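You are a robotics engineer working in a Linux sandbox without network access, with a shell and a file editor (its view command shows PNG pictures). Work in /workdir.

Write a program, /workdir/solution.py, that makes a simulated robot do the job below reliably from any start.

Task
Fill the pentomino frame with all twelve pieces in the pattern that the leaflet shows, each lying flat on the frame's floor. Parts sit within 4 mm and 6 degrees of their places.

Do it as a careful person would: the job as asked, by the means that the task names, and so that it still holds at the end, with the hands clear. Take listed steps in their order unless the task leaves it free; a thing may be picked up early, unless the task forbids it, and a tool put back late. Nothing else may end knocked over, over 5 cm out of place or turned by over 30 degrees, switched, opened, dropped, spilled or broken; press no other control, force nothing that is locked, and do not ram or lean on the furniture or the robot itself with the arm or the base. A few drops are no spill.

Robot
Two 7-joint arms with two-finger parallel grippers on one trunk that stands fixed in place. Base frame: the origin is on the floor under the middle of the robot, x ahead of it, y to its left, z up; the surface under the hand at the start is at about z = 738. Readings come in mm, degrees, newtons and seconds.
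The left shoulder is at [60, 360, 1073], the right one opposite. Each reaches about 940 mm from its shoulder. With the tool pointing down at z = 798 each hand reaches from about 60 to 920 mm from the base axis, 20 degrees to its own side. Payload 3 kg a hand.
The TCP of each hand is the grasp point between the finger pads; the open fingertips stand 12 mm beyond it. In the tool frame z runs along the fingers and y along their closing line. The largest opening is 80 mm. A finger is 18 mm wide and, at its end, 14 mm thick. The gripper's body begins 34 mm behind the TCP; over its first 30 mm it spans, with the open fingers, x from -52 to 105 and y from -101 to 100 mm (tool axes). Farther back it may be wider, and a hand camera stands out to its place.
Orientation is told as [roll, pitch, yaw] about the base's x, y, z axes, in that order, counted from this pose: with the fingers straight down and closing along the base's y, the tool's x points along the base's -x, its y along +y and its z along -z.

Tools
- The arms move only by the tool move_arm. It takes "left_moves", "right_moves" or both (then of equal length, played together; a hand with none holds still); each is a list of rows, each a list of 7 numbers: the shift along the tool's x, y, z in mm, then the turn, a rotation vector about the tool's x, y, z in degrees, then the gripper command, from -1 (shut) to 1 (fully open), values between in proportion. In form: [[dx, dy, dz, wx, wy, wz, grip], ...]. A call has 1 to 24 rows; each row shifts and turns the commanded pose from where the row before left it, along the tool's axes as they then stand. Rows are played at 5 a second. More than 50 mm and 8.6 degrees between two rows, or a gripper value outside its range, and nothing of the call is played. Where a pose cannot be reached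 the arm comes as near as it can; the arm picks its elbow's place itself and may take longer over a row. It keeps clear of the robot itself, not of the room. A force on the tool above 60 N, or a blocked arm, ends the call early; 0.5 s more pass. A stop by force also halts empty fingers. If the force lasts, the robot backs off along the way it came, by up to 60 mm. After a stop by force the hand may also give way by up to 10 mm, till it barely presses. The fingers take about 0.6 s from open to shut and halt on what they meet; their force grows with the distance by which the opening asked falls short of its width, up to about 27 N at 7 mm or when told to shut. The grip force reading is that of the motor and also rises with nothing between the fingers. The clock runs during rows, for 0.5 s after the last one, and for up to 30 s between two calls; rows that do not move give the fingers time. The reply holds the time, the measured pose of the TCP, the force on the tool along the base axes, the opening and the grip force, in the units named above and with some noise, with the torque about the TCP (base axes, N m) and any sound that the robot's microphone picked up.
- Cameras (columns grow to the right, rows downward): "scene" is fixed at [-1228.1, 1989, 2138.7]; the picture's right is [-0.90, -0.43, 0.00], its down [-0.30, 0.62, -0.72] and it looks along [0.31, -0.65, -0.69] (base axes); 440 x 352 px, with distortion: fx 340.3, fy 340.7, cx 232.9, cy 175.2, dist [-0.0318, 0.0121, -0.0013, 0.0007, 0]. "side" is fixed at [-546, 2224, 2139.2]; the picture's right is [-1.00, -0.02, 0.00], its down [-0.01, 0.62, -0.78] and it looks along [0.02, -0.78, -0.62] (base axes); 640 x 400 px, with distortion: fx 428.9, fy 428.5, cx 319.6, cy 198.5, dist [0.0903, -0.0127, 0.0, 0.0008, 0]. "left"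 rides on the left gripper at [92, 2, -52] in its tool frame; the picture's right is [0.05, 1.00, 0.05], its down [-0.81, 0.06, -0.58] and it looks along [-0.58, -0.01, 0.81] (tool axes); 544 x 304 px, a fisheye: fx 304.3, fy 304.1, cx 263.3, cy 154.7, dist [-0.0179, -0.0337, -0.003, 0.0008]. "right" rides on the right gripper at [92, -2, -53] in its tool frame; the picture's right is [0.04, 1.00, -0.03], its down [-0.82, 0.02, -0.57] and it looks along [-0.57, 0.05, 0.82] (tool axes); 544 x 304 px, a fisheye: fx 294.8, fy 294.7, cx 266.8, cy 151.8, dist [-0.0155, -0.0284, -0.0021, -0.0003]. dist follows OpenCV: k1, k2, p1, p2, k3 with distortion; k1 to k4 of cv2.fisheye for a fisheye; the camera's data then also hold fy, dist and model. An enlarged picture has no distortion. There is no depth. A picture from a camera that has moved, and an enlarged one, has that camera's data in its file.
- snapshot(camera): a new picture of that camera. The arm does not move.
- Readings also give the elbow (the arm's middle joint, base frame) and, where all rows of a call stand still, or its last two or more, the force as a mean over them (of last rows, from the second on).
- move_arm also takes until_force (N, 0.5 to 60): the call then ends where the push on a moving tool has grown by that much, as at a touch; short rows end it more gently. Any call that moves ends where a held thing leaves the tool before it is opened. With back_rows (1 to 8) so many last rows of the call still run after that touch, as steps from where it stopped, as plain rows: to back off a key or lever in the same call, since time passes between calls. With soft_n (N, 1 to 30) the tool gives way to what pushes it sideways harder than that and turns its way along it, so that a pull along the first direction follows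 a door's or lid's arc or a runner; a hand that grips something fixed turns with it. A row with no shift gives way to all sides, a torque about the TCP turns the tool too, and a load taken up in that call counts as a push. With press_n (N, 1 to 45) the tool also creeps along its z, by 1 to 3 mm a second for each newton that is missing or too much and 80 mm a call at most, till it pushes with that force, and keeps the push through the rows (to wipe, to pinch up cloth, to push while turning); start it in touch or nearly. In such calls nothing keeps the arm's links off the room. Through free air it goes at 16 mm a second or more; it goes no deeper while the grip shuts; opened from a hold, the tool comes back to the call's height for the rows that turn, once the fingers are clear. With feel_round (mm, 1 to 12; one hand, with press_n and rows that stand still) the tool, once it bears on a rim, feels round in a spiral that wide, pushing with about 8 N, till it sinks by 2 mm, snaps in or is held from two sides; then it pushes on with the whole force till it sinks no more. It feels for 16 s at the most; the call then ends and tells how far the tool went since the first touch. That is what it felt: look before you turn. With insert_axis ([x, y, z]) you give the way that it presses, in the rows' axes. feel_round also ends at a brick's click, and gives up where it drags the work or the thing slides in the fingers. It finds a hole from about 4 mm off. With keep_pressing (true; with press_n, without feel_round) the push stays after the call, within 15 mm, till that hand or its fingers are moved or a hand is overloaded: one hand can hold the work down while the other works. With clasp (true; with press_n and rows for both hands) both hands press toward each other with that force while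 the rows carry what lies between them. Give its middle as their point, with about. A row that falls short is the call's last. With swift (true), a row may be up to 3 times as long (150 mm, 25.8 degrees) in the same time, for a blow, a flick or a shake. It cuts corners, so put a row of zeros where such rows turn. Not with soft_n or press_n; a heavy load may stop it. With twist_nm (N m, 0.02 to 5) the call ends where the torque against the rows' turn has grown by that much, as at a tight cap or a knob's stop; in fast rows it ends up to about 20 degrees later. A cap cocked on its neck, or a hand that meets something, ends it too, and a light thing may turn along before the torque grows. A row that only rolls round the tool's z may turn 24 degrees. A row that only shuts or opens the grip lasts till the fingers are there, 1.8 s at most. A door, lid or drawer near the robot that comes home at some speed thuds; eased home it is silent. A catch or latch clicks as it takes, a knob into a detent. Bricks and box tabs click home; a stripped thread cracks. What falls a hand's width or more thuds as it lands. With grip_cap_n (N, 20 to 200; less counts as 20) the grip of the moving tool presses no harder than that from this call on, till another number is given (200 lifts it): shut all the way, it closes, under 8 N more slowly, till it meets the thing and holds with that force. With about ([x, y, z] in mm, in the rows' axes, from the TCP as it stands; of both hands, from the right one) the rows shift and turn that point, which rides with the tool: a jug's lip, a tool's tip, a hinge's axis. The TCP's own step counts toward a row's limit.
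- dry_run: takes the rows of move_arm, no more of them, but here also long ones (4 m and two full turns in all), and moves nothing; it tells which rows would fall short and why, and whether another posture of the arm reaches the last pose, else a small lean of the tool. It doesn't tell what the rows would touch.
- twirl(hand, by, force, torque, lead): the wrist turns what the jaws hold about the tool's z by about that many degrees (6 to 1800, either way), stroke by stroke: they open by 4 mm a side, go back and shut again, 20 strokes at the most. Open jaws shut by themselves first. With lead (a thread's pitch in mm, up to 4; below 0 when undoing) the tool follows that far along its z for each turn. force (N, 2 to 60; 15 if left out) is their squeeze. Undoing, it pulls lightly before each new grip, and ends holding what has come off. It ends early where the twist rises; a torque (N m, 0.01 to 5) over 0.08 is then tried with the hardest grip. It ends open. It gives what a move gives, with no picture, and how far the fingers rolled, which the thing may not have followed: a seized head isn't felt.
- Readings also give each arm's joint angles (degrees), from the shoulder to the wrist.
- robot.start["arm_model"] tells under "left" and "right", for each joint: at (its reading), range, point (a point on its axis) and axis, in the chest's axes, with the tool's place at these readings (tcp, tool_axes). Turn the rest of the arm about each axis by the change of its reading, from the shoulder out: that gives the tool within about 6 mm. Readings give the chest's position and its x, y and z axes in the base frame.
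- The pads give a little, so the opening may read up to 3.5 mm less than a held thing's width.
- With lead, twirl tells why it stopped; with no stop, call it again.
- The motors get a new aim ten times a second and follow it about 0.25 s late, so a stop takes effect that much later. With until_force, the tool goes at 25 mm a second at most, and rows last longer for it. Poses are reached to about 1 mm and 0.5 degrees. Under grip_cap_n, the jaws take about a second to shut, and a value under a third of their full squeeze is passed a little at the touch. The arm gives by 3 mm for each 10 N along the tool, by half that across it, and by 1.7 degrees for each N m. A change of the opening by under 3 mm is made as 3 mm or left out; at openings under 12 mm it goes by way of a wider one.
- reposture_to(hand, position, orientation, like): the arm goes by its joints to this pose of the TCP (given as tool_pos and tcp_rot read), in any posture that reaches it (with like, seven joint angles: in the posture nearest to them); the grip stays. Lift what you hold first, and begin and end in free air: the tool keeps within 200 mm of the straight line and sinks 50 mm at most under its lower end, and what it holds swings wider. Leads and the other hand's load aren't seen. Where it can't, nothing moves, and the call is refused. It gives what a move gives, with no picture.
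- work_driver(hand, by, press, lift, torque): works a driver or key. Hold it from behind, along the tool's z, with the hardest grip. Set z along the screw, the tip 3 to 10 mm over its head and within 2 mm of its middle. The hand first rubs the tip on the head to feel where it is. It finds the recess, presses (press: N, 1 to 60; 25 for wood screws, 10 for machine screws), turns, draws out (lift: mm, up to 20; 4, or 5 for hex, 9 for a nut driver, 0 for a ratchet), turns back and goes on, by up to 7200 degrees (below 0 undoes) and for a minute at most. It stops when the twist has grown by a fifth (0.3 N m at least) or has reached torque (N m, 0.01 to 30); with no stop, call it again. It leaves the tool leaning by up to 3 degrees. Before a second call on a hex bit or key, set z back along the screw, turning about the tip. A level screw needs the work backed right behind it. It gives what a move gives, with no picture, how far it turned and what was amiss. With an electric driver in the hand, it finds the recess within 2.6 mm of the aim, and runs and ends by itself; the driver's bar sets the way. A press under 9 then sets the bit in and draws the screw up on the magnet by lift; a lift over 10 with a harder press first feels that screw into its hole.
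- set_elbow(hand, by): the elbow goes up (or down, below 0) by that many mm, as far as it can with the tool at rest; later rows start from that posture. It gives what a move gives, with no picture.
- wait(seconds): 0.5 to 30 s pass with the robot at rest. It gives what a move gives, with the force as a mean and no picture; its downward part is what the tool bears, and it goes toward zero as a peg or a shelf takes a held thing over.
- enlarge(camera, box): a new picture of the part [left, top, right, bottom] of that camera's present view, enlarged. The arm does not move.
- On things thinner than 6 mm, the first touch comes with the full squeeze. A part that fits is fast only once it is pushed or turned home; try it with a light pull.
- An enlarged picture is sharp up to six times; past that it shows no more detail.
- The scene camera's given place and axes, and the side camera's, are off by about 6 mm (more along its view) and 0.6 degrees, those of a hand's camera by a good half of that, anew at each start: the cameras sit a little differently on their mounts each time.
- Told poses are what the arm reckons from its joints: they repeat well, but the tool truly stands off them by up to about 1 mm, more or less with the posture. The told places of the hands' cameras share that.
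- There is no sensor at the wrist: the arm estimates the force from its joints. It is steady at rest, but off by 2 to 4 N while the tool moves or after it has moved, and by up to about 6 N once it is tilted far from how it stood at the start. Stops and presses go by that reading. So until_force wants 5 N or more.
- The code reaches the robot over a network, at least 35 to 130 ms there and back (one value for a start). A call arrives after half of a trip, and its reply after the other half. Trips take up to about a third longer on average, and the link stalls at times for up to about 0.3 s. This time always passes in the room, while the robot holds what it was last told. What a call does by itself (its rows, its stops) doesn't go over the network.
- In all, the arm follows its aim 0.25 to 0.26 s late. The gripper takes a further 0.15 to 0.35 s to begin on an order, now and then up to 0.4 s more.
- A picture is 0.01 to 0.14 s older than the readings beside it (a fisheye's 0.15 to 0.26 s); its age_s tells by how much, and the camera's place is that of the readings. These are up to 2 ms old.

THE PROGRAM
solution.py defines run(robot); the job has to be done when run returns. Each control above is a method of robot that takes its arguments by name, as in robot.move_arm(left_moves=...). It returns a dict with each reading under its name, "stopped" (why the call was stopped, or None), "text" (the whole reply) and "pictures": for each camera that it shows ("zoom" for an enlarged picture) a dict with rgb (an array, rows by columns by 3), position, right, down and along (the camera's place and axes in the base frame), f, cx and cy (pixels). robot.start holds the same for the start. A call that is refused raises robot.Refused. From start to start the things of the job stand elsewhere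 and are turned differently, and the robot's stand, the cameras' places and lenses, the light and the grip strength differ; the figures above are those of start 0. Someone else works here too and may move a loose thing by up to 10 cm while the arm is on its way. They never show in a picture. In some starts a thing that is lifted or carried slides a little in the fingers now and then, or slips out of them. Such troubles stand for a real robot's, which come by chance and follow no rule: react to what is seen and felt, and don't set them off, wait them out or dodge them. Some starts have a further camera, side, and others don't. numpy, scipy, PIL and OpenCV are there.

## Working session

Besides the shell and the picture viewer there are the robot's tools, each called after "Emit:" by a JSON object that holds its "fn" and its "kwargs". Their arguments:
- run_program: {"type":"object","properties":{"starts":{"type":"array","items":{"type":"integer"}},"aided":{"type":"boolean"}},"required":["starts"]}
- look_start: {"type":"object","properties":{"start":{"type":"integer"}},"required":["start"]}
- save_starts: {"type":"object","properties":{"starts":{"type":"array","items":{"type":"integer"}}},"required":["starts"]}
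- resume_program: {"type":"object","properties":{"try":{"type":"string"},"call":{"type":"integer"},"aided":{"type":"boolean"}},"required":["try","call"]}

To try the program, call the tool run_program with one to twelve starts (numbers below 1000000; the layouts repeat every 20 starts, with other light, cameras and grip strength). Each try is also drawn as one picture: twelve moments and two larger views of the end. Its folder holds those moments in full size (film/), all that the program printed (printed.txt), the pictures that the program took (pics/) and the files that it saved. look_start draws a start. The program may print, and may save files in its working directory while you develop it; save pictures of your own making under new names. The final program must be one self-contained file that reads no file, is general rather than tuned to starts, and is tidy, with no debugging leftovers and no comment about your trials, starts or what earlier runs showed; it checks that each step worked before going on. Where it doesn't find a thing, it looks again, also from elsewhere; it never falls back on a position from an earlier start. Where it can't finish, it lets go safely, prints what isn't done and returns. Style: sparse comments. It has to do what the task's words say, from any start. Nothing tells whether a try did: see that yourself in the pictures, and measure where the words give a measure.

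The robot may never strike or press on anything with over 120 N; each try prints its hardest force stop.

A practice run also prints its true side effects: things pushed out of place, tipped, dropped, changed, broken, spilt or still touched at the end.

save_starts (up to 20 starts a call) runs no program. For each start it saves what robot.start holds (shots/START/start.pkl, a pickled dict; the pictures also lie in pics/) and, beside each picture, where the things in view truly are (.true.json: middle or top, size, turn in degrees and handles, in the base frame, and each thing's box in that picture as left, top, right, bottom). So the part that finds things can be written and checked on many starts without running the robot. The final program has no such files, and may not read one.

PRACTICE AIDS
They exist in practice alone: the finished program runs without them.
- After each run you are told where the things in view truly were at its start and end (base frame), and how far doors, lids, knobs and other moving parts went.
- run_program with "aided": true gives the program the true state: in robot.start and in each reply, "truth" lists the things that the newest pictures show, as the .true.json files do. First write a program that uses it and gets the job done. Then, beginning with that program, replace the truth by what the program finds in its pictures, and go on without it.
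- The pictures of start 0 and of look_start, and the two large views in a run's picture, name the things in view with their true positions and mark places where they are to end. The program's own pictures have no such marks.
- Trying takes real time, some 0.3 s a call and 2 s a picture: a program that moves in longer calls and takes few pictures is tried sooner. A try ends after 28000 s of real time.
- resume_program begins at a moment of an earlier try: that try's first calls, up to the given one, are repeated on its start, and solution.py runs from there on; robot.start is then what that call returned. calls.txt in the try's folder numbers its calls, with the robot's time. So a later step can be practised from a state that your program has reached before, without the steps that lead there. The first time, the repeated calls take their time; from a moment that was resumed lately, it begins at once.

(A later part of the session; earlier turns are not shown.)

```bash
cd /workdir && cat src/i_scene.py src/j_plan.py
```

```text
TABLE_HEIGHT = 738.0
ROUGH_CELL = 19.3
LEVEL = (5, 5, 0.02, 0.01, 0.01, 10)
CLOSE = (5, 3, 2, 1.2, 0.8, 0.6)

# Where the cameras look for pieces: spots from the frame's middle, yaw, distance, heights in cells.
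SWEEPS = (([(x, 10) for x in (-310, -100, 100, 310)], 0, 430, [1.0]),
          ([(0, 0)], 0, 270, [1.7, 2.6]),
          ([(0, 0)], -70, 270, [1.7, 2.6]),
          ([(x, y) for x in (-380, -130, 130, 380) for y in (-130, 140)], 30, 330, [1.0]))


class Scene:
    """What is known of the table, and the arm movements for looking at it."""

    def __init__(self, robot):
        self.arms = [Arm(robot, "left"), Arm(robot, "right")]
        self.size = ROUGH_CELL
        self.frame = self.frame_body = self.leaflet = None
        self.pieces = []
        self.held = None
        self.stale = True

    def at(self, x, y, z=0.0):
        return apply(self.frame, [x, y, z])

    def ahead(self):
        return yaw_of(self.frame) + 90

    def nearer_first(self, point):
        return sorted(self.arms, key=lambda arm: np.linalg.norm(point - arm.shoulder))

    def sheet(self):
        back = (BOARD_MIDDLE[1] + BOARD_HALF[1]) * self.size + LEAFLET_SET_BACK
        return self.frame @ pose(turn([LEAFLET_SLOPE, 0, 0]), [0, back, -BOARD_HEIGHT * self.size])

    def occluders(self, but=None):
        return [(self.frame, self.frame_body.boxes)] + [
            (p.place, p.body.boxes) for p in self.pieces if p is not but and p.place is not None]

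    def solids(self, but=None):
        table = -BOARD_HEIGHT * self.size
        low, high = (BOARD_MIDDLE - BOARD_HALF) * self.size, (BOARD_MIDDLE + BOARD_HALF) * self.size
        stops = (PLAN_IN_CELLS / 2 + 0.45) * self.size
        fixed = [[[-2000, -2000, table - 200], [2000, 2000, table]], [[*low, table], [*high, 0]],
                 [[*-stops, 0], [*stops, 0.45 * self.size]]]
        left, right = self.leaflet or (-320, 320)
        return [(self.frame, np.array(fixed)), (self.sheet(), np.array([[[left, 0, -150], [right, 305, 7.0]]])),
                *self.occluders(but)]

    def overhang(self, tool, width):
        """How far the hand reaches low over the table beside the board, where other things stand."""
        points = apply(inverse(self.frame) @ tool, hand_points(width))
        beyond = np.abs(points[:, 0]) - BOARD_HALF[0] * self.size - 30
        return max(0.0, np.minimum(beyond, 100 - points[:, 2]).max())

    def park(self, arm):
        goal = pose(tool_rotation(0), arm.shoulder + [350, 30 * arm.side, -10])
        if np.linalg.norm(arm.tool[:3, 3] - goal[:3, 3]) > 10:
            arm.raise_elbow()
            if not arm.move(*self.route(arm, goal)):
                arm.untwist()

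    def route(self, arm, goal):
        """Goals that lead up, over everything and down; the hand turns only well inside the board."""
        if self.frame is None:
            return [goal]
        points = hand_points(FULL_OPENING)
        if self.held and self.held.arm is arm:
            corners = apply(self.held.in_hand, self.held.piece.body.corners)
            points = np.vstack([points, corners + [0, 0, self.held.slack]])
        tops = [apply(p.place, p.body.corners)[:, 2].max() for p in self.pieces if p.place is not None]
        top = max([self.frame[2, 3] + (FLOOR + 1) * self.size, *tops]) + 12
        height = top - min((points @ t[2, :3]).min() for t in [arm.aim, *arm.way(arm.aim, goal, 1e3)])
        legs = []
        for tool in (arm.aim, goal):
            raised = shifted(tool, UP * max(0.0, height - tool[2, 3]))
            inside = np.clip(apply(inverse(self.frame), raised[:3, 3]), [-320, -1e3, -1e3], [320, 150, 1e3])
            legs.append([raised, pose(tool[:3, :3], self.at(*inside))])
        direct = arm.way(legs[0][0], legs[1][0], 20)
        allowed = max(self.overhang(leg[0], arm.width) for leg in legs) + 1
        solids = self.solids()
        if all(clearance(apply(t, points), solids) > 4 and self.overhang(t, arm.width) < allowed
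               and arm.spare(t)[0] > 4 for t in direct):
            goals = [legs[0][0], legs[1][0], goal]
        else:
            goals = [*legs[0], *legs[1][::-1], goal]
        return [b for a, b in zip([arm.aim, *goals], goals) if not np.allclose(a, b, atol=1e-3)]

    def travel(self, arm, goal, **options):
        for other in self.arms:
            if other is not arm or (arm.twist > 60 and not self.held):
                self.park(other)
        arm.raise_elbow()
        stopped = arm.move(*self.route(arm, goal), **options)
        if stopped:
            if arm.opening > 0 or arm.width > 15:
                arm.out_of_reach.append(goal)
            raise Setback(stopped)

    def face(self, arm, point, distance, yaws, pitches, above_middle=6):
        """Points a camera at a place, in the first of the postures that is free and in reach."""
        solids = self.solids() if self.frame is not None else []
        for pitch, yaw in itertools.product(pitches, yaws):
            tool = arm.facing(point, distance, yaw, pitch, above_middle)
            if arm.reaches(tool, 12) and clearance(apply(tool, hand_points(FULL_OPENING)), solids) > 10:
                arm.opening = FULL_OPENING
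                self.travel(arm, tool, rest=2)
                return True
        return False

    def view(self, arm, points=None):
        view = arm.view(points)
        tone = board_tone(view, self.frame, self.size)
        view.board = arm.board = arm.board if tone is None else tone
        return view

    def search_frame(self):
        for x, y in ((620, -40), (620, 40), (620, -220), (620, 220), (500, -60), (740, 60)):
            point = np.array([x, y, TABLE_HEIGHT])
            arm = self.nearer_first(point)[0]
            if self.face(arm, point, 420, [0], (10, 0, -10), 10):
                fit = find_frame(arm.view(), TABLE_HEIGHT, self.size)
                trace("frame", fit.support, fit.count, fit.place[:3, 3])  #DEV
                if fit.support > 0.8 and fit.count > 150:
                    self.frame, self.frame_body = levelled(fit.place, fit.place[2, 3]), frame_body(self.size)
                    return
        raise Setback("the frame was not found")

    def measure_frame(self):
        """Looks at the frame from several sides and touches its floor, with each hand."""
        size, body = self.size, self.frame_body
        sightings, touches = [], []
        for arm in self.nearer_first(self.frame[:3, 3])[::-1]:
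            for yaw, pitches, distance in ((0, (20, 10, 0), 300), (75, (0, -10), 215),
                                           (-120, (0, -10), 215), (-10, (0, -10), 190)):
                yaws = self.ahead() + arm.side * yaw * np.array([1, 0.75, 0.5])
                if self.face(arm, self.at(0, 0, size), distance, yaws, pitches, 8):
                    view = self.view(arm)
                    fit = fit_frame(view, body, shifted(self.frame, (self.frame[:3, 3] - view.eye) * (size / self.size - 1)))
                    trace("calib", arm.hand, fit.support, fit.count)  #DEV
                    if fit.support > 0.8:
                        sightings.append((arm.hand, view.told, inverse(view.camera) @ fit.place))
                        self.adopt(*calibrate(sightings, touches, size))
            if sum(hand == arm.hand for hand, _, _ in sightings) < 3:
                raise Setback("the frame could not be measured")
            floor = pose(tool_rotation(self.ahead()), self.at(0, 0, FLOOR * self.size + FINGERTIP))
            arm.opening = 20.0
            self.travel(arm, shifted(floor, 14 * UP), rest=1)
            arm.move(shifted(floor, -8 * UP), step=2, until_force=7)
            trace("touch", arm.tool[2, 3] - floor[2, 3])  #DEV
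            if abs(arm.tool[2, 3] - floor[2, 3]) < 6.5:
                touches.append(arm.tool[2, 3] - FINGERTIP)
            arm.go(shifted(floor, 50 * UP))
        self.adopt(*calibrate(sightings, touches, size))
        trace("size", self.size, self.frame[:3, 3], yaw_of(self.frame), np.array(touches) - self.at(0, 0, FLOOR * self.size)[2])  #DEV

    def adopt(self, corrections, frame, size):
        self.frame, self.size, self.frame_body = frame, size, frame_body(size)
        for arm in self.arms:
            arm.correction = corrections.get(arm.hand, arm.correction)

    def read_leaflet(self):
        sheet = self.sheet()
        middle = 0.0
        for attempt, (aside, distance) in enumerate(((0, 380), (0, 380), (0, 440), (110, 400), (-110, 400))):
            point = apply(sheet, [middle + aside, 145, 0])
            arm = self.nearer_first(self.frame[:3, 3])[attempt == 2]
            yaws = (self.ahead(), (self.ahead() + arm.outward(point)) / 2)
            if not self.face(arm, point, distance, yaws, (-25, -18, -10, -32, -40), 6):
                continue
            whole = arm.view(apply(sheet, box_points([middle + aside - 290, 0, 0], [middle + aside + 290, 280, 0], 300)))
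            plan = find_plan(whole, sheet)
            if plan is None:
                continue
            middle = apply(inverse(sheet), plan[:3, 3])[0] - 2 * PANEL[0]
            pattern = read_pattern(arm.view(apply(plan, 1.2 * plan_body().corners)), plan)
            panels = apply(plan, box_points([-4.3 * PANEL[0], 0, 0], [0, 2.2 * PANEL[1], 0], 40))
            trace("plan", apply(inverse(sheet), plan[:3, 3]), pattern is not None, whole.shows(panels).mean())  #DEV
            if pattern and (whole.shows(panels).all() or attempt > 1):
                self.leaflet = (middle - 225, middle + 225)
                self.pieces = [Piece(name, pattern[name], printed, self.size)
                               for name, printed in read_steps(whole, plan, pattern).items()]
                trace("order", "".join(p.name for p in self.pieces))  #DEV
                return
        raise Setback("the leaflet could not be read")

    def resting(self, views, piece, fit):
        """Prefers a pose flat on the board, the table or the frame's floor where that fits as well."""
        place = piece.nearest_twin(fit.place, yawed(yaw_of(fit.place)))
        eye, others = views[0].eye, self.occluders(piece)
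        if angle_between(place[:3, 2], UP) < 45:
            for level in (0, -BOARD_HEIGHT, FLOOR):
                height = self.frame[2, 3] + (level + 0.5) * self.size
                slide = (height - place[2, 3]) / (place[2, 3] - eye[2])
                if abs(slide) < 0.045:
                    guess = levelled(shifted(place, slide * (place[:3, 3] - eye)), height)
                    flat = fit_piece(views, piece, guess, CLOSE[1:], (5, 5, 0.15, 0.01, 0.01, 10), others)
                    low = apply(flat.place, piece.centres) - 0.5 * self.size * UP
                    if flat.support > fit.support - 0.04 and abs(clearance(low, self.solids(piece))) < 1.5:
                        return flat
        if np.linalg.norm(place[:3, 3] - eye) > 300:
            # From afar the distance is unsure, so the piece is moved along the line of sight till it rests.
            solids = self.solids(piece)
            along = (shifted(place, slide * (place[:3, 3] - eye)) for slide in np.arange(-0.07, 0.04, 0.003))
            place = next((p for p in along if clearance(apply(p, piece.sketch.points), solids) < 0.5), place)
        return Fit(place, fit.support, fit.count)

    def charts_from_above(self, spots, yaw, distance, levels):
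        charts = []
        for x, y in spots:
            point = self.at(x, y, self.size)
            arm = self.nearer_first(point)[0]
            if self.face(arm, point, distance, [self.ahead() - arm.side * yaw], (10, 0, -10, -20), 10):
                view, half = self.view(arm), distance * np.array([0.64, 0.68])
                charts += [Chart(view, pose(None, self.at(x, y, level * self.size)), half, 2.5, self.seated_solids())
                           for level in levels]
        return charts

    def seated_solids(self):
        return [(p.place, p.body.boxes) for p in self.pieces if p.seat is not None]

    def survey(self):
        """Finds every piece that is not yet seated, looking again from elsewhere for doubtful ones."""
        supports = {piece: LIKELY for piece in self.pieces if piece.seat is None}
        for piece in supports:
            piece.place = None
        for sweep in SWEEPS:
            if all(support > SURE for support in supports.values()):
                break
            charts = self.charts_from_above(*sweep)
            for any_side, piece in itertools.product((False, True), supports):
                if charts and supports[piece] <= SURE:
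                    fit, view = find_piece(charts, piece, any_side, self.seated_solids())
                    if fit.support > supports[piece]:
                        supports[piece], piece.place = fit.support, self.resting([view], piece, fit).place
                    trace("found", piece.name, fit.support, told(self, piece, piece.place))  #DEV
        self.stale = False

    def look_closely(self, arm, piece, yaw):
        """Measures a loose piece from near by. False if it is not where it was thought to be."""
        point = piece.place[:3, 3]
        yaws = (yaw, arm.outward(point))
        if not any(self.face(arm, point, distance, yaws, (0, -12, -24), 3) for distance in (160, 210, 270)):
            return False
        view = self.view(arm, point + box_points([-62, -62, 0], [62, 62, 0], 200))
        others = self.occluders(piece)
        fit = fit_piece([view], piece, piece.place, CLOSE, others=others)
        for faces, top in itertools.product((piece.faces()[:1], piece.faces()), (0.5, 1.1, -0.1)):
            if fit.support < SURE:
                again = pose_near(view, piece, point + UP * top * self.size, faces, others)
                fit = max(fit, fit_piece([view], piece, again.place, CLOSE, others=others), key=lambda f: f.support)
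        fit = self.resting([view], piece, fit)
        trace("close", piece.name, arm.hand, fit.support, told(self, piece, fit.place))  #DEV
        if fit.support > LIKELY:
            piece.place = fit.place
        return fit.support > LIKELY

    def assembly(self):
        """The frame and the seated pieces as one body."""
        parts = [(np.eye(4), self.frame_body)] + [(p.seat, p.body) for p in self.pieces if p.seat is not None]
        boxes = [apply(t, b.boxes.mean(1))[:, None] + b.boxes - b.boxes.mean(1)[:, None] for t, b in parts]
        return Body(np.vstack(boxes), np.vstack([apply(t, b.points) for t, b in parts]),
                    np.vstack([b.first @ t[:3, :3].T for t, b in parts]),
                    np.vstack([b.second @ t[:3, :3].T for t, b in parts]),
                    np.vstack([np.full((len(b.points), 1), b.bevel) for _, b in parts]),
                    np.concatenate([b.trust for _, b in parts]))

    def frame_views(self, arm):
        """Pictures of both halves of the frame, with the camera's pose corrected by its walls."""
        x, y = PLAN_IN_CELLS / 2 * self.size
        halves = [apply(self.frame, box_points([a, -y, self.size], [a + x, y, 1.6 * self.size], 300)) for a in (-x, 0)]
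        for yaw, distance in ((0, 205), (30, 240), (-30, 240)):
            if not self.face(arm, self.at(0, 0, 1.4 * self.size), distance, [self.ahead() + yaw], (15, 8, 0, -10)):
                continue
            views = [self.view(arm, half) for half in halves]
            fit = fit_edges(views, self.frame_body, self.frame, (3, 2, 1, 0.7), (2, 2, 1, 0.1, 0.1, 1),
                            self.seated_solids())
            trace("reg", fit.support, offset(inverse(self.frame) @ fit.place))  #DEV
            if fit.support > 0.5:
                for view in views:
                    view.camera = self.frame @ inverse(fit.place) @ view.camera
                return views
        raise Setback("the frame is not where it was")

    def seat_of(self, piece):
        """The pose of a piece in the frame's axes."""
        return piece.nearest_twin(inverse(self.frame) @ piece.place, np.eye(3))

    def inspect(self, arm):
        """Measures the pieces in the frame; those that are not in their places count as loose again."""
        seated = [piece for piece in self.pieces if piece.seat is not None]
        views = self.frame_views(arm) if seated else []
        for piece in seated:
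            others = self.occluders(piece)
            fit = max((fit_piece(views, piece, piece.place, reaches, LEVEL, others)
                       for reaches in ((1.2, 0.8, 0.5), (3, 2, 1.2, 0.8, 0.5))), key=lambda f: f.support)
            seat = inverse(self.frame) @ fit.place
            trace("  seat", piece.name, fit.support, offset(inverse(piece.home) @ seat)[[0, 1, 5]], quiet=np.abs(offset(inverse(piece.seat) @ seat)).max() < .3 and fit.support > .6)  #DEV
            piece.place = fit.place
            piece.seat = seat if fit.support > 0.4 and alike(seat, piece.home, 3.3, 4) else None


SWINGS = (0, -10, 10, -20, 20, -32, 32, -44, 44, -56, 56)


class Planner(Scene):
    """Chooses arms, grasps and places."""

    def __init__(self, robot):
        super().__init__(robot)
        self.failed_picks = []

    def opening_for(self, tool, grasp, solids):
        """The widest opening that fits between the neighbours, and the room that it leaves."""
        for extra in (16, 11, 7):
            opening = min(grasp.width + extra, FULL_OPENING)
            room = clearance(apply(tool, np.vstack([hand_points(opening), finger_points(grasp.width)])), solids)
            if room > 2:
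                break
        return opening, room

    def pick_cost(self, arm, tool, grasp, solids):
        if lean_of(tool) > 60 or not arm.reaches(tool):
            return np.inf
        opening, room = self.opening_for(tool, grasp, solids)
        if room < 2:
            return np.inf
        return (grasp.off_centre + 3 * max(0, 7 - room) + 2 * (grasp.width + 16 - opening)
                + 2 * self.overhang(tool, opening) + max(0, 25 - arm.spare(tool)[0]) + 0.3 * lean_of(tool)
                + 30 * sum(alike(tool, failed, 8, 12) for failed in self.failed_picks))

    def direct_plan(self, piece, place):
        """The best arm and grasp for taking a piece from place into the frame in one go."""
        solids, best = self.solids(piece), (100, None)
        for grasp, arm in itertools.product(grasps_of(piece, place, PINCH_DEPTH), self.arms):
            ends = [self.frame @ piece.home @ twin @ grasp.on_piece for twin in piece.symmetries]
            spares = [arm.spare(end)[0] for end in ends if lean_of(end) < 1 and arm.reaches(end, 20)]
            if spares:
                cost = self.pick_cost(arm, place @ grasp.on_piece, grasp, solids) + 0.5 * max(0, 50 - max(spares))
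                best = min(best, (cost, (arm, grasp)), key=lambda plan: plan[0])
        return best[1]

    def on_board(self, points):
        return (np.abs(apply(inverse(self.frame), points)[:, :2] / self.size - BOARD_MIDDLE) < BOARD_HALF).all()

    def free_spots(self, piece):
        """Places on the board with room for a piece, those handy for both arms first."""
        low, high = (BOARD_MIDDLE - BOARD_HALF + 2) * self.size, (BOARD_MIDDLE + BOARD_HALF - 3) * self.size
        spots = apply(self.frame, box_points([*low, self.size / 2], [*high, self.size / 2], 20))
        room = np.min([box_distance(apply(inverse(place), spots), boxes) for place, boxes in self.occluders(piece)], 0)
        far = np.max([np.linalg.norm((spots - arm.shoulder)[:, :2], axis=1) for arm in self.arms], axis=0)
        return [spots[k] for k in np.argsort(np.maximum(far, 720) - 3 * np.minimum(room, 70)) if room[k] > 36]

    def stopovers(self, arm, piece, in_hand, width, pitch):
        """Poses on the board at which an arm can lay down a piece that it holds so."""
        solids, neighbours, hand = self.solids(piece), self.occluders(piece), hand_points(width + 12)
        turns = [tool_rotation(self.ahead() + yaw, pitch) @ in_hand[:3, :3]
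                 for yaw in sorted(range(-150, 181, 30), key=abs)]
        for spot, rotation in itertools.product(self.free_spots(piece), turns):
            place = pose(rotation, [*spot[:2], self.frame[2, 3] - (piece.body.corners @ rotation[2]).min()])
            tool, corners = place @ inverse(in_hand), apply(place, piece.body.corners)
            if (self.on_board(corners) and clearance(corners, neighbours, 20) > 16 and arm.reaches(tool, 12)
                    and not self.overhang(tool, width) and clearance(apply(tool, hand), solids) > 2):
                yield place

    def stopover_plan(self, piece, place):
        """The best (cost, arm, grasp) for laying a piece elsewhere, tipped toward its proper side."""
        solids, plans = self.solids(piece), []
        for depth in (FIRM_DEPTH, PINCH_DEPTH):
            for grasp, arm in itertools.product(grasps_of(piece, place, depth, SWINGS), self.arms):
                cost = self.pick_cost(arm, place @ grasp.on_piece, grasp, solids) + 4 * (FIRM_DEPTH - depth)
                if np.isfinite(cost):
                    plans += [(cost + more, arm, grasp, pitch)
                              for more, pitch in layings(piece, inverse(grasp.on_piece), grasp.width)[:12:5]]
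        for cost, arm, grasp, pitch in sorted(plans, key=lambda plan: plan[0])[:40]:
            if next(self.stopovers(arm, piece, inverse(grasp.on_piece), grasp.width, pitch), None) is not None:
                return cost, arm, grasp
        return np.inf, self.nearer_first(place[:3, 3])[0], None

    def resting_places(self, hold):
        """Places for laying down a held piece; first those from which it is soonest home."""
        piece = hold.piece
        for _, pitch in layings(piece, hold.in_hand, hold.width)[::5]:
            places = list(itertools.islice(self.stopovers(hold.arm, piece, hold.in_hand, hold.width, pitch), 150))
            if places and piece.flips_needed(places[0][2, :3]):
                yield min(places[:24:3], key=lambda place: self.stopover_plan(piece, place)[0])
            else:
                yield from (place for place in places if self.direct_plan(piece, place))
            yield from places

    def push_plan(self, piece):
        """An arm, its pose with the shut fingers behind a piece, and a push toward more room or nearer by."""
        solids, neighbours, hand = self.solids(piece), self.occluders(piece), hand_points(0)
        middle, corners = piece.place[:3, 3], apply(piece.place, piece.body.corners) + 3 * UP
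        needed = min(2.5, clearance(corners, neighbours) - 0.5)

        def cost(shift):
            far = min(np.linalg.norm((middle + shift - arm.shoulder)[:2]) for arm in self.arms)
            behind = apply(inverse(self.frame), middle + shift)[1]
            return (max(far, 750) + max(behind, 140) + 0.1 * np.linalg.norm(shift)
                    + 100 * (not self.on_board(corners + shift)) - 2 * clearance(corners + shift, neighbours, 25))

        def free(arm, tool):
            return arm.reaches(tool, 6) and clearance(apply(tool, hand), solids) > 2.5

        shifts = []
        for way in range(0, 360, 15):
            steps = (length * yawed(way)[:, 0] for length in range(10, 71, 10))
            steps = list(itertools.takewhile(lambda s: clearance(corners + s, neighbours) > needed, steps))
            shifts += sorted(steps, key=cost)[:1]
        choices = itertools.product(shifts, (0, -10, 10, -20, 20, -32, 32))
        for shift, aside in sorted(choices, key=lambda choice: cost(choice[0]) + 2 * abs(choice[1])):
            way = unit(shift)
            line = middle + aside * np.cross(UP, way) + np.arange(-70, 40, 2.0)[:, None] * way
            if clearance(line, [(piece.place, piece.body.boxes)]) > -3:
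                continue
            for pitch, yaw in itertools.product((0, -15, -28, 36, 46), (0, -10, 10, -20, 20, -45, 45, -90, 90)):
                tool = fingertips_at(np.zeros(3), tool_rotation(self.ahead() + yaw + 180 * (pitch > 0), pitch))
                fingers = apply(inverse(piece.place), apply(tool, finger_points(0)) + line[:, None])
                tool = shifted(tool, line[np.argmax(box_distance(fingers, piece.body.boxes).min(1) < 6.5)])
                for arm in self.nearer_first(middle):
                    if (not any(alike(tool, failed, 8, 12) for failed in self.failed_picks)
                            and all(free(arm, shifted(tool, share * shift)) for share in np.linspace(0, 1, 8))):
                        return arm, tool, shift + 4 * way
        return None

    def leeway(self, piece):
        """Which way from its home a piece keeps clear of the wall, and which way it is best left.

        It is left so as to widen the gap for each later piece that goes between it and another.
        """
        inside = set(itertools.product(range(COLUMNS), range(ROWS)))
        off_wall = -sum((np.array(side) for side in SIDES if piece.beside(side) - inside), np.zeros(2))
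        filled = {cell for other in self.pieces if other.seat is not None for cell in other.cells}
        aside = np.zeros(2)
        for later in self.pieces:
            if later.seat is None and later is not piece:
                for dx, dy in SIDES:
                    if later.beside((dx, dy)) & set(piece.cells) and later.beside((-dx, -dy)) & filled:
                        aside += (dx, dy)
                filled |= set(later.cells)
        return np.r_[off_wall, 0], np.r_[np.sign(aside), 0]
```

```bash
cd /workdir && cat src/g_arm.py src/h_grasp.py src/z_dev.py
```

```text
FINGERTIP = 12.0
FULL_OPENING = 80.0


class Setback(Exception):
    """A step did not work; the piece is looked for and tried again."""


def finger_points(width):
    half = width / 2
    one = np.vstack([box_points([-9, half, -4], [9, half + 14, FINGERTIP], 8),
                     box_points([-10, half + 4, -20], [10, half + 28, -20], 12),
                     box_points([-12, half + 14, -32], [12, half + 44, -32], 15)])
    return np.vstack([one, one * [1, -1, 1]])


# The gripper's body, its camera and the wrist, in tool axes.
HAND_POINTS = np.vstack([box_points([-45, -101, -34], [45, 101, -34], 19),
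                         box_points([-52, -103, -95], [52, 103, -55], 55),
                         box_points([66, -24, -34], [106, 24, -34], 16),
                         box_points([120, -24, -90], [120, 24, -55], 18),
                         box_points([-55, -55, -270], [55, 55, -130], 70)])


def hand_points(width):
    return np.vstack([finger_points(width), HAND_POINTS])


def lean_and_yaw(tool):
    """Splits the tool's rotation into a lean off the vertical and a yaw."""
    back = -tool[:3, 2]
    lean = unit(np.cross(UP, back)) * angle_between(UP, back)
    return lean, yaw_of(turn(-lean) @ tool[:3, :3] @ FINGERS_DOWN)


def fingertips_at(point, rotation):
    """The tool's pose at which the lowest edge of the shut fingers lies on a point."""
    edge = [-9 * np.sign(round(rotation[2, 0], 1)), 0, FINGERTIP]
    return pose(rotation, point - rotation @ edge)


def lean_of(tool):
    return angle_between(UP, -tool[:3, 2])


class Arm:
    def __init__(self, robot, hand):
        self.robot, self.hand = robot, hand
        self.side = 1 if hand == "left" else -1
        self.read(robot.start)
        self.aim = self.tool
        self.opening = FULL_OPENING
        self.lens = robot.start["pictures"][hand]
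        self.mount = inverse(self.tool) @ camera_pose(self.lens)
        self.correction = np.eye(4)
        self.board = None
        self.out_of_reach = []
        model = robot.start["arm_model"][hand]
        joints = np.array(model["point"])
        self.shoulder = joints[0] + robot.start["chest position"]
        self.upper_arm, self.forearm = np.linalg.norm(joints[[3, 5]] - joints[[0, 3]], axis=1)
        self.crook = np.arccos(abs(unit(joints[5] - joints[3]) @ model["axis"][4]))
        wrist = np.array(model["tool_axes"]) @ (joints[5] - model["tcp"])
        self.wrist_back, self.wrist_aside = abs(wrist[2]), np.hypot(wrist[0], wrist[1])
        self.roll_middle = self.side * np.mean(model["range"][6])
        self.roll_half = np.ptp(model["range"][6]) / 2

    def read(self, reply):
        rotation = Rotation.from_euler("xyz", reply[self.hand + "_tcp_rot"], degrees=True).as_matrix()
        self.tool = pose(rotation @ FINGERS_DOWN, reply[self.hand + "_tool_pos"])
        self.width = reply[self.hand + "_width"]
        self.elbow = np.array(reply[self.hand + "_elbow"])
        self.twist = abs(reply[self.hand + "_joint angles"][2])

    def outward(self, position):
        way = position - self.shoulder
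        return np.degrees(np.arctan2(way[1], way[0]))

    def easy_yaw(self, position):
        """The yaw at which the last joint stands in the middle of its range."""
        return self.outward(position) + self.roll_middle

    def posture(self, tool):
        """With the elbow up: the wrist from the shoulder, the wrist's link, and how far it is bent."""
        axis = tool[:3, 2]
        forearm = flange = tool[:3, 3] - self.wrist_back * axis - self.shoulder
        bend = 90.0
        for _ in range(3):
            link = unit(forearm - (forearm @ axis) * axis)
            wrist = flange - self.wrist_aside * link
            length, out = np.linalg.norm(wrist), unit(wrist * [1, 1, 0])
            spread = (self.forearm ** 2 + length ** 2 - self.upper_arm ** 2) / (2 * self.forearm * length)
            slope = np.arcsin(-wrist[2] / length) + np.arccos(min(spread, 1)) + self.crook
            forearm = np.cos(slope) * out - np.sin(slope) * UP
            bend = min(bend, np.degrees(np.arcsin(-axis @ (np.sin(slope) * out + np.cos(slope) * UP))))
        return wrist, link, bend

    def spare(self, tool):
        """How much stretch (mm), roll and bend of the wrist (degrees) the arm has left at a pose.

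        A wrist that is nearly straight can lean the tool sideways only by swinging the elbow out.
        """
        wrist, link, bend = self.posture(tool)
        sideways = np.degrees(np.arcsin(abs(tool[:3, 2] @ unit(np.cross(UP, wrist)))))
        upright = wrapped(lean_and_yaw(tool)[1] - self.easy_yaw(tool[:3, 3]))
        roll = -np.degrees(np.arctan2(link @ tool[:3, 1], -link @ tool[:3, 0])) - self.roll_middle
        roll = max(abs(upright), abs(upright + wrapped(roll - upright)))
        stretch = self.upper_arm + self.forearm - np.linalg.norm(wrist)
        return stretch, self.roll_half - roll - 0.3 * sideways, bend - sideways * min(0.4, stretch / 300)

    def reaches(self, tool, margin=8):
        stretch, roll, bend = self.spare(tool)
        return (stretch > margin and roll > 14 and bend > 4
                and not any(alike(tool, failed, 45, 15) for failed in self.out_of_reach))

    def raise_elbow(self):
        """Brings the elbow back over the arm, away from the room, if it has drifted aside."""
        if abs(unit(np.cross(UP, self.posture(self.tool)[0])) @ (self.elbow - self.shoulder)) > 55:
            before = self.elbow  #DEV
            with contextlib.suppress(self.robot.Refused):
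                self.read(self.robot.set_elbow(hand=self.hand, by=200))
            trace("elbow", self.hand, before, self.elbow, unit(np.cross(UP, self.posture(self.tool)[0])) @ (self.elbow - self.shoulder), offset(inverse(self.aim) @ self.tool))  #DEV

    def untwist(self):
        """Undoes the drift of the joints, with the tool upright in free air."""
        if self.twist > 20:
            before = self.twist  #DEV
            with contextlib.suppress(self.robot.Refused):
                self.read(self.robot.reposture_to(hand=self.hand, position=self.tool[:3, 3].tolist(),
                                                  orientation=[0, 0, 0], like=[0, -25, 0, 145, 0, 60, 0]))
                self.aim = self.tool
            trace("untwist", self.hand, before, self.twist)  #DEV

    def way(self, start, goal, step):
        """Poses from start to goal that roll the wrist the way its range allows."""
        ends = []
        for tool in (start, goal):
            (lean, yaw), easy = lean_and_yaw(tool), self.easy_yaw(tool[:3, 3])
            ends.append(np.r_[tool[:3, 3], lean, easy + wrapped(yaw - easy)])
        change = ends[1] - ends[0]
        if abs(change[6]) > 340:
            change[6] = wrapped(change[6])
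        count = int(max(np.linalg.norm(change[:3]) / step, np.linalg.norm(change[3:]) / 7.5)) + 1
        while True:
            states = ends[0] + np.linspace(0, 1, count + 1)[:, None] * change
            poses = [pose(turn(s[3:6]) @ tool_rotation(s[6]), s[:3]) for s in states]
            if all(np.linalg.norm(turn_of(inverse(a) @ b)) < 8.4 for a, b in zip(poses, poses[1:])):
                return poses[1:]
            count += 1

    def move(self, *goals, step=45.0, rest=0, **options):
        """Goes through the goals and then rests some rows. Returns why it stopped early, if so."""
        poses = [self.aim]
        for goal in goals:
            poses += self.way(poses[-1], goal, step)
        poses += [poses[-1]] * rest
        grip = 2 * self.opening / FULL_OPENING - 1
        changes = [inverse(a) @ b for a, b in zip(poses, poses[1:])]
        rows = [np.round([*c[:3, 3], *turn_of(c), grip], 4).tolist() for c in changes]
        first = 0
        while first < len(rows):
            leaning = [angle_between(poses[first][:3, 2], p[:3, 2]) > 21 for p in poses[first + 1:first + 25]]
            last = first + [*leaning, True].index(True)
            if first:
                self.raise_elbow()
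            try:
                reply = self.robot.move_arm(**{self.hand + "_moves": rows[first:last]}, **options)
            except self.robot.Refused as refusal:
                self.aim = self.tool
                return f"the move was refused ({refusal})"
            self.read(reply)
            if reply["stopped"]:
                self.aim = self.tool
                return reply["stopped"]
            first = last
        if not alike(poses[-1], self.tool, 4, 2.5):
            self.aim = self.tool
            return "the arm fell short of its pose"
        # The commanded pose is not reported, so the estimate of it follows the readings slowly.
        off = inverse(poses[-1]) @ self.tool
        self.aim = poses[-1] @ pose(turn(0.15 * turn_of(off)), 0.15 * off[:3, 3])
        return None

    def go(self, *goals, **options):
        stopped = self.move(*goals, **options)
        if stopped:
            raise Setback(stopped)

    def set_fingers(self, opening):
        opening = float(np.clip(opening, 0, FULL_OPENING))
        self.opening = opening
        for _ in range(3):
            before = self.width
            self.move(rest=1)
            if abs(self.width - opening) < 1.5 or abs(self.width - before) < 0.3:
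                break

    def facing(self, point, distance, yaw, pitch, above_middle):
        """The tool's pose at which its camera sees a point so many degrees above the picture's middle."""
        rotation = tool_rotation(yaw, pitch)
        seen = apply(self.mount, turn([above_middle, 0, 0]) @ UP * distance)
        return pose(rotation, point - rotation @ seen)

    def view(self, points=None):
        """An enlarged picture of the given points, or of the middle of the camera's field."""
        lens = self.lens
        height, width = np.shape(lens["rgb"])[:2]
        low, high = np.array([0.13 * width, 0]), np.array([0.87 * width, height])
        if points is not None:
            local = apply(inverse(self.tool @ self.mount @ self.correction), points)
            local[:, 2] = np.maximum(local[:, 2], 1.0)
            matrix = np.array([[lens["f"], 0, lens["cx"]], [0, lens["f"], lens["cy"]], [0, 0, 1.0]])
            pixels = cv2.fisheye.distortPoints((local[:, :2] / local[:, 2:])[None], matrix,
                                               np.array(lens["dist"], float))[0]
            first = np.clip(pixels.min(0) - 8, low, high - 70)
            low, high = first, np.clip(pixels.max(0) + 8, first + 70, high)
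        reply = self.robot.enlarge(camera=self.hand, box=[int(v) for v in (*low, *high)])
        picture = reply["pictures"]["zoom"]
        return View(picture, camera_pose(picture) @ inverse(self.mount), self.width, self.correction)


# Only the top of a piece is pinched, so that the fingers stay above its neighbours in the frame.
PINCH_DEPTH = 6.0
FIRM_DEPTH = 11.0


class Grasp:
    def __init__(self, on_piece, width, off_centre):
        self.on_piece, self.width, self.off_centre = on_piece, width, off_centre


class Hold:
    """A piece in the fingers. in_hand is its pose in tool axes; it may hang lower by slack."""

    def __init__(self, arm, piece, in_hand):
        self.arm, self.piece, self.in_hand = arm, piece, in_hand
        self.width, self.slack = arm.width, 0.0

    def place(self):
        return self.arm.tool @ self.in_hand

    def tool_for(self, place, height=0.0):
        return shifted(place, height * UP) @ inverse(self.in_hand)

    def depth(self):
        """How far the fingertips reach below the piece's top."""
        tips = apply(inverse(self.in_hand), [[-9, 0, FINGERTIP], [9, 0, FINGERTIP]])
        return self.piece.size / 2 - tips[:, 2].min()


def grasps_of(piece, place, depth, swings=(0,)):
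    """Tool poses, in the piece's axes, at which both pads bear on opposite faces of its top layer."""
    size = piece.size
    found = []
    for axes in CUBE_TURNS:
        if (place[:3, :3] @ axes)[2, 2] > -0.6:
            continue
        cells = piece.centres @ axes
        top = cells[cells[:, 2] < cells[:, 2].min() + 1]
        lanes = np.unique(np.round(top[:, 0], 3))
        for x in (lanes[:, None] + [-2.5, 0, 2.5, size / 2]).ravel():
            near = top[np.abs(top[:, 0] - x) < size / 2 + 11]
            ends = near[:, 1].min(), near[:, 1].max()
            covered = np.clip(size / 2 + 9 - np.abs(near[:, 0] - x), 0, 18)
            bearing = min(covered[np.abs(near[:, 1] - end) < 1].sum() for end in ends)
            width = ends[1] - ends[0] + size * (1 - GAP)
            if bearing < 15 or width > FULL_OPENING - 12:
                continue
            pivot = pose(axes) @ pose(None, [x, np.mean(ends), top[0, 2] - size / 2 + depth - 6])
            for swing in swings:
                tool = pivot @ pose(turn([0, swing, 0])) @ pose(None, [0, 0, 6 - FINGERTIP])
                fingers = apply(tool, np.vstack([finger_points(width + 4), hand_points(width + 16)]))
                if box_distance(fingers, piece.body.boxes).min() > 1.2:
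                    found.append(Grasp(tool, width, np.hypot(x, np.mean(ends))))
    return found


def clearance(points, solids, enough=12.0):
    """The least distance from the points to any of the solids, given as (pose, boxes)."""
    least = enough
    for place, boxes in solids:
        local = apply(inverse(place), points)
        near = ((local > boxes[:, 0].min(0) - enough) & (local < boxes[:, 1].max(0) + enough)).all(1)
        if near.any():
            least = min(least, box_distance(local[near], boxes).min())
    return least


PITCHES = np.arange(-54, 55, 2.0)
UP_AT_PITCH = np.array([tool_rotation(0, pitch)[2] for pitch in PITCHES])


def layings(piece, in_hand, width):
    """The tool's pitches at which a piece can be laid on a level top, as (cost, pitch), best first."""
    lowest = (apply(in_hand, piece.body.corners) @ UP_AT_PITCH.T).min(0)
    free = (hand_points(width + 12) @ UP_AT_PITCH.T).min(0) > lowest + 2.5
    found = []
    for pitch, up in zip(PITCHES[free], UP_AT_PITCH[free] @ in_hand[:3, :3]):
        flips, tilt = piece.flips_needed(up), np.degrees(np.arccos(min(np.abs(up).max(), 1)))
        found.append((150 * (flips if tilt < (10 if flips == 1 else 30) else 3) + 2 * tilt, pitch))
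    return sorted(found)


def side_gaps(piece, seat, solids, shifts=np.zeros(3)):
    """The gaps at the ends of each side of a piece at seat, or at each of some shifts from it."""
    rim = piece.body.points[piece.body.first[:, 2] > 0.5].reshape(-1, 6, 3)
    rim = np.vstack([1.07 * rim[:, 0] - 0.07 * rim[:, -1], 1.07 * rim[:, -1] - 0.07 * rim[:, 0]])
    points = apply(seat, rim * [1, 1, 0]) + shifts[..., None, :]
    gaps = [box_distance(apply(inverse(place), points), boxes) for place, boxes in solids]
    return np.min([np.full(points.shape[:-1], 10.0), *gaps], axis=0)


def roomiest(piece, solids):
    """The pose near the piece's home at which it passes the solids most easily."""
    shifts = box_points([-6, -6, 0], [6, 6, 0], 0.5)
    room = np.minimum(side_gaps(piece, piece.home, solids, shifts).min(-1), 2.0)
    start = shifts[np.argmax(room - 0.02 * np.linalg.norm(shifts, axis=1))]

    def seat(x):
        return piece.home @ pose(yawed(x[2]), [x[0], x[1], 0])

    def crowding(x):
        return np.r_[np.exp(-np.maximum(side_gaps(piece, seat(x), solids), -3) / 0.5), 0.015 * x * [1, 1, 6]]

    return seat(least_squares(crowding, start + 0.01, diff_step=1e-3).x)




import pickle, time, builtins, traceback
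_COL = dict(L='brown', N='orange', U='blue', X='yellow', F='pink', T='teal', Z='green', P='beige', V='purple', W='red', I='black', Y='cream')
_S = dict(n=0, log=None, truth={}, t=0)
def _fmt(x):
    if isinstance(x, np.ndarray): return '[' + ' '.join('%.2f' % v for v in x.ravel()) + ']'
    if isinstance(x, (float, np.floating)): return '%.2f' % x
    return str(x)
def trace(*a, quiet=False):
    if not quiet: builtins.print(_S['n'], *map(_fmt, a), file=_S['log'], flush=True)
def print(*a):
    trace('!!', *a)
    if not str(a[0]).startswith(('Piece', 'Laying')): builtins.print(*a)
def offset(t): return np.r_[t[:3, 3], turn_of(t)]
def told(job, pc, X):
    if X is None: return None
    c = np.array(pc.cells, float); off = np.r_[(c.min(0) + c.max(0)) / 2 - c.mean(0), 0] * pc.size
    return '(%.0f %.0f %.0f) yaw %.0f tilt %.0f' % (*apply(X, off), yaw_of(X), angle_between(X[:3, 2], UP))
class _Rec:
    def __init__(s, robot):
        s.r = robot; s.start = robot.start; s.Refused = robot.Refused; s.calls = []
    def __getattr__(s, name):
        def f(**k):
            _S['n'] += 1
            try: r = getattr(s.r, name)(**k)
            except s.Refused as e:
                _S['n'] -= 1; trace('!! REFUSED', name, e); raise
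            s.calls.append((name, k, r))
            _S['t'] = r.get('t', _S['t'])
            odd = [l for l in r['text'].split('\n') if not l.startswith(('left_', 'right_', 'chest', 't:')) and 'joints allow' not in l and 'times; it has' not in l and 'so far' not in l and 'as much as was asked' not in l]
            if odd: trace("   >", " | ".join(odd).replace("the force on the tool changed by as much as was asked; the commanded pose now lies on the row\x27s line, as far along as the tool got", "TOUCH")[:260])
            return r
        return f
_run = run
def run(robot):
    _S['log'] = open('log.txt', 'w'); rec = _Rec(robot); t = time.time(); c = time.process_time()
    try:
        globals().get('_test', _run)(rec)
    except Exception:
        trace('CRASH', traceback.format_exc()); raise
    finally:
        trace('end: real', time.time() - t, 'cpu', time.process_time() - c, 'sim', _S['t'])
        pickle.dump((robot.start, rec.calls), open('rec.pkl', 'wb'))
```

```bash
cd /workdir && ls -la runs/010_start2 runs/010_start17; wc runs/010_start2/log.txt runs/010_start17/log.txt; grep -n "Piece\|REFUSED\|leant" runs/010_start17/log.txt | head -40; tail -30 runs/010_start17/log.txt
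```

```text
runs/010_start17:
total 181748
drwxr-xr-x  4 agent agent      4096 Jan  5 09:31 .
drwxr-xr-x 28 agent agent      4096 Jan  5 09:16 ..
-rw-r--r--  1 agent agent     14747 Jan  1  1970 calls.txt
drwxr-xr-x  2 agent agent      4096 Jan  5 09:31 film
-rw-r--r--  1 agent agent   1277958 Jan  1  1970 film.png
-rw-r--r--  1 agent agent     24193 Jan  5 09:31 log.txt
drwxr-xr-x  2 agent agent     20480 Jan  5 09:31 pics
-rw-r--r--  1 agent agent        44 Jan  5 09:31 printed.txt
-rw-r--r--  1 agent agent 184646242 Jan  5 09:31 rec.pkl
-rw-r--r--  1 agent agent     91865 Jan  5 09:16 solution.py

runs/010_start2:
total 1114124
drwxr-xr-x  4 agent agent       4096 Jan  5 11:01 .
drwxr-xr-x 28 agent agent       4096 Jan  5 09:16 ..
-rw-r--r--  1 agent agent      73888 Jan  1  1970 calls.txt
drwxr-xr-x  2 agent agent       4096 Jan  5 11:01 film
-rw-r--r--  1 agent agent    1383283 Jan  1  1970 film.png
-rw-r--r--  1 agent agent     145828 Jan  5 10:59 log.txt
drwxr-xr-x  2 agent agent      86016 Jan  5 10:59 pics
-rw-r--r--  1 agent agent         74 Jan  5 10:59 printed.txt
-rw-r--r--  1 agent agent 1139041705 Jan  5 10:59 rec.pkl
-rw-r--r--  1 agent agent      91865 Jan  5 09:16 solution.py
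  2728  31351 145828 runs/010_start2/log.txt
   403   4643  24193 runs/010_start17/log.txt
  3131  35994 170021 total
145:245    > the right forearm leant on something, up to 39 N | stopped in row 11 (right hand): the arm was blocked; the commanded pose is now the measured one
281:442 !! Piece Y: the arm fell short of its pose
289:460 !! Piece Y: the arm fell short of its pose
293:476 !! Piece Y: the arm fell short of its pose
302:498 !! Piece Y: the arm fell short of its pose
306:514 !! Piece Y: the arm fell short of its pose
312:532 !! Piece Y: the arm fell short of its pose
322:552 !! Piece Y: the arm fell short of its pose
326:568 !! Piece Y: the arm fell short of its pose
340:585 !! Piece Y: the arm fell short of its pose
350:601 !! Piece Y: the arm fell short of its pose
361:618 !! Piece Y: the arm fell short of its pose
369:639 !! Piece Y: the arm fell short of its pose
379:658 !! Piece Y: the arm fell short of its pose
385:675 !! Piece Y: the arm fell short of its pose
393:694 !! Piece Y: the arm fell short of its pose
401:713 !! Piece Y: the arm fell short of its pose
645 reg 0.97 [0.49 0.41 -0.08 -0.03 -0.02 0.04]
646    > right hand out of reach, approached as far as the arm can: row 1
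646 elbow right [338.10 -307.00 1235.90] [329.10 -288.20 1242.80] -40.77 [-0.40 0.05 -0.22 0.04 -0.00 -0.19]
656 found Y 0.97 (481 -351 761) yaw 140 tilt 15
658    > left hand out of reach, approached as far as the arm can: row 17 (row 17: the arm would meet the other arm; short by 38.0 mm and 2.0 degrees)
658 !! Piece Y: the arm fell short of its pose
659    > left hand out of reach, approached as far as the arm can: row 1
659 elbow left [260.90 155.00 1229.00] [246.10 145.90 1234.00] 43.10 [-0.62 0.62 -0.40 -0.00 -0.10 0.00]
663 reg 0.98 [0.19 0.38 -0.18 -0.08 0.00 -0.07]
673 found Y 0.98 (481 -351 761) yaw 140 tilt 15
675    > left hand out of reach, approached as far as the arm can: row 16 (row 16: the arm would meet the other arm; short by 19.0 mm and 1.0 degrees)
675 !! Piece Y: the arm fell short of its pose
679 reg 0.98 [0.27 0.26 -0.26 -0.04 -0.02 0.02]
680    > right hand out of reach, approached as far as the arm can: row 1
680 elbow right [336.00 -302.10 1239.10] [327.00 -283.10 1245.10] -35.01 [-0.17 -0.55 0.06 0.01 0.08 -0.11]
690 found Y 0.97 (481 -351 761) yaw 140 tilt 15
693    > left hand out of reach, approached as far as the arm can: row 1
693 elbow left [214.10 165.00 1285.00] [193.00 156.90 1290.90] 40.31 [31.15 -645.58 137.30 -2.08 -19.88 -8.42]
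694    > left hand out of reach, approached as far as the arm can: row 2 (row 2: the arm would meet the other arm; short by 24.0 mm and 1.0 degrees)
694 !! Piece Y: the arm fell short of its pose
696    > left hand out of reach, approached as far as the arm can: row 1
696 elbow left [-55.00 419.10 1373.00] [-55.00 419.10 1373.00] 55.35 [-178.46 655.29 -70.22 2.41 20.31 8.50]
700 reg 0.97 [0.14 0.25 0.59 -0.03 -0.03 0.08]
702    > left hand out of reach, approached as far as the arm can: row 1
702 elbow left [-56.20 419.10 1372.20] [-56.00 390.00 1377.10] 40.13 [-0.49 0.37 2.29 0.17 -0.34 0.09]
711 found Y 0.98 (481 -351 761) yaw 140 tilt 15
713    > left hand out of reach, approached as far as the arm can: row 16 (row 16: the arm would meet the other arm; short by 43.0 mm and 2.0 degrees)
713 !! Piece Y: the arm fell short of its pose
714 !! Not done: pieces Y are not in their places.
714 end: real 892.18 cpu 76.78 sim 1148.40
```

```bash
cd /workdir && sed -n 135,150p runs/010_start17/log.txt | cut -c1-220; echo ...; sed -n 268,345p runs/010_start17/log.txt | cut -c1-200
```

```text
234 held 0.96 71.75 [0.08 0.00 -0.04 -0.08 0.02 -0.08] swing 0.01
234 home [0.01 0.30 4.53 -0.04 0.02 -0.04]
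239 touch 0.24
241    > right hand out of reach, approached as far as the arm can: row 1
241 elbow right [273.00 -187.00 1249.10] [282.90 -205.00 1255.00] 47.27 [-0.10 0.18 -0.03 -0.00 -0.00 0.00]
244 reg 0.97 [0.26 0.07 -0.30 -0.06 0.00 0.02]
244   seat U 0.97 [-0.11 -0.32 0.14]
244   seat X 0.97 [-0.30 -0.43 0.02]
244   seat F 0.97 [0.60 -0.65 0.01]
244   seat T 0.96 [0.36 -0.01 -0.17]
245    > the right forearm leant on something, up to 39 N | stopped in row 11 (right hand): the arm was blocked; the commanded pose is now the measured one
248 close Z left 0.97 (858 82 766) yaw 77 tilt 0
249    > right hand out of reach, approached as far as the arm can: row 1
249 elbow right [-25.10 -476.00 1366.00] [-30.90 -413.10 1381.90] -55.33 [0.30 0.40 0.10 -0.10 -0.00 -0.00]
252    > left hand out of reach, approached as far as the arm can: row 1
252 elbow left [376.10 328.00 1151.00] [366.00 295.90 1166.20] 38.93 [3.49 17.37 4.61 6.05 3.47 174.48]
...
425 lineup 0 room 2.32 gap 2.16 [-0.17 -0.84 -0.07] depth 5.05
426 lower 12.40 [0.19 -0.47 0.15 -0.07]
428 lower 6.65 [0.11 -0.37 0.00 -0.06]
430 held 0.97 39.50 [0.21 0.17 -0.53 -0.10 -0.03 -0.06] swing -0.64
430 home [-0.49 -0.84 5.99 -0.04 0.39 -0.01]
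435 touch 0.14
437    > right hand out of reach, approached as far as the arm can: row 1
437 elbow right [252.10 -193.00 1278.90] [276.00 -254.00 1292.90] 25.82 [0.16 -0.25 -0.11 0.10 -0.10 -0.00]
440 reg 0.98 [0.13 0.43 -0.10 -0.06 0.05 0.03]
440   seat T 0.94 [-0.42 0.20 -0.09]
440   seat V 0.95 [-0.69 -0.02 0.14]
440   seat I 1.00 [-0.97 -1.46 0.10]
442    > left hand out of reach, approached as far as the arm can: row 17 (row 17: the arm would meet the other arm; short by 20.0 mm and 2.0 degrees)
442 !! Piece Y: the arm fell short of its pose
443    > left hand out of reach, approached as far as the arm can: row 1
443 elbow left [259.90 148.00 1219.80] [243.90 138.00 1224.90] 37.79 [-0.28 0.68 -0.16 -0.00 -0.10 0.00]
445    > right hand out of reach, approached as far as the arm can: row 1
445 elbow right [-55.20 -413.90 1373.70] [-52.90 -371.00 1379.00] -19.99 [-0.86 1.62 -0.47 -0.00 0.15 0.08]
448 reg 0.97 [0.40 0.39 -0.06 -0.04 -0.06 0.03]
458 found Y 0.95 (481 -350 762) yaw 140 tilt 15
460    > left hand out of reach, approached as far as the arm can: row 17 (row 17: the arm would meet the other arm; short by 39.0 mm and 3.0 degrees)
460 !! Piece Y: the arm fell short of its pose
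464 reg 0.98 [0.40 0.51 -0.30 -0.04 -0.05 0.04]
474 found Y 0.95 (481 -351 761) yaw 140 tilt 15
476    > left hand out of reach, approached as far as the arm can: row 15 (row 15: the arm would meet the other arm; short by 24.0 mm and 2.0 degrees)
476 !! Piece Y: the arm fell short of its pose
480 reg 0.98 [0.23 0.34 0.03 -0.07 0.01 0.04]
490 found Y 0.98 (481 -351 762) yaw 140 tilt 15
492    > left hand out of reach, approached as far as the arm can: row 1
492 elbow left [-56.00 411.00 1374.10] [-53.80 360.00 1379.10] 9.38 [-0.81 -0.35 0.13 -0.20 -0.07 0.15]
495 close Y left 0.97 (482 -351 761) yaw 140 tilt 16
496    > left hand out of reach, approached as far as the arm can: row 13 (row 13: the arm would meet the other arm; short by 6.0 mm and 7.0 degrees)
497    > left hand out of reach, approached as far as the arm can: row 1
497 elbow left [257.10 148.90 1226.00] [245.00 141.90 1230.00] 52.91 [-31.73 5.97 56.83 0.31 10.46 86.09]
498 !! Piece Y: the arm fell short of its pose
502 reg 0.98 [0.41 0.63 -0.11 -0.07 -0.01 -0.02]
512 found Y 0.97 (481 -351 761) yaw 140 tilt 15
514    > left hand out of reach, approached as far as the arm can: row 17 (row 17: the arm would meet the other arm; short by 36.0 mm and 2.0 degrees)
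514 !! Piece Y: the arm fell short of its pose
518 reg 0.98 [0.49 0.20 0.28 -0.05 -0.01 0.04]
528 found Y 0.97 (481 -350 761) yaw 140 tilt 15
531    > left hand out of reach, approached as far as the arm can: row 1
531 elbow left [231.10 172.10 1278.00] [182.90 152.00 1293.20] 29.04 [30.73 -645.13 137.08 -2.23 -20.00 -8.61]
532    > left hand out of reach, approached as far as the arm can: row 2 (row 2: the arm would meet the other arm; short by 24.0 mm and 1.0 degrees)
532 !! Piece Y: the arm fell short of its pose
534    > left hand out of reach, approached as far as the arm can: row 1
534 elbow left [-52.00 433.20 1371.00] [-54.90 406.00 1375.00] 41.58 [-184.35 652.19 -75.80 1.77 20.60 9.19]
538 reg 0.98 [0.46 0.48 -0.20 -0.05 -0.03 0.03]
540    > left hand out of reach, approached as far as the arm can: row 1
540 elbow left [-56.10 406.00 1375.20] [-56.10 406.00 1375.20] 55.79 [-1.25 0.22 -0.83 -0.01 -0.17 0.24]
549 found Y 0.97 (481 -351 761) yaw 140 tilt 15
551    > left hand out of reach, approached as far as the arm can: row 1
551 elbow left [-56.00 415.10 1373.00] [-55.00 372.00 1378.90] 21.83 [-0.34 -0.12 -0.60 0.06 0.03 0.08]
552    > left hand out of reach, approached as far as the arm can: row 16 (row 16: the arm would meet the other arm; short by 20.0 mm and 1.0 degrees)
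552 !! Piece Y: the arm fell short of its pose
556 reg 0.98 [0.17 0.27 0.27 -0.06 -0.03 -0.01]
566 found Y 0.96 (481 -351 761) yaw 140 tilt 15
568    > left hand out of reach, approached as far as the arm can: row 16 (row 16: the arm would meet the other arm; short by 43.0 mm and 2.0 degrees)
568 !! Piece Y: the arm fell short of its pose
570    > right hand out of reach, approached as far as the arm can: row 1
570 elbow right [-47.10 -291.00 1373.00] [-53.00 -342.00 1379.00] 8.58 [-0.09 0.18 -0.13 0.18 0.12 0.35]
573 reg 0.77 [0.55 0.14 0.13 0.00 0.17 -0.21]
573   seat L 0.94 [-0.27 0.85 0.19]
573   seat N 0.94 [-0.61 1.82 0.27]
573   seat U 0.99 [-0.63 0.60 -0.18]
573   seat X 0.87 [-1.60 1.20 -0.03]
573   seat F 0.92 [-1.07 0.92 -0.23]
573   seat T 0.81 [-0.62 -0.36 0.43]
573   seat Z 0.80 [-0.86 0.63 0.08]
573   seat P 0.98 [-1.02 0.16 0.63]
583 found Y 0.97 (481 -351 761) yaw 140 tilt 15
585    > left hand out of reach, approached as far as the arm can: row 17 (row 17: the arm would meet the other arm; short by 15.0 mm and 1.0 degrees)
585 !! Piece Y: the arm fell short of its pose
589 reg 0.97 [-0.07 0.42 -0.64 0.09 0.07 -0.21]
589   seat N 0.94 [-0.41 1.50 0.22]
589   seat U 1.00 [-0.53 0.01 -0.18]
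589   seat X 0.97 [-1.08 0.48 -0.19]
589   seat F 0.82 [-0.73 0.66 -0.11]
```

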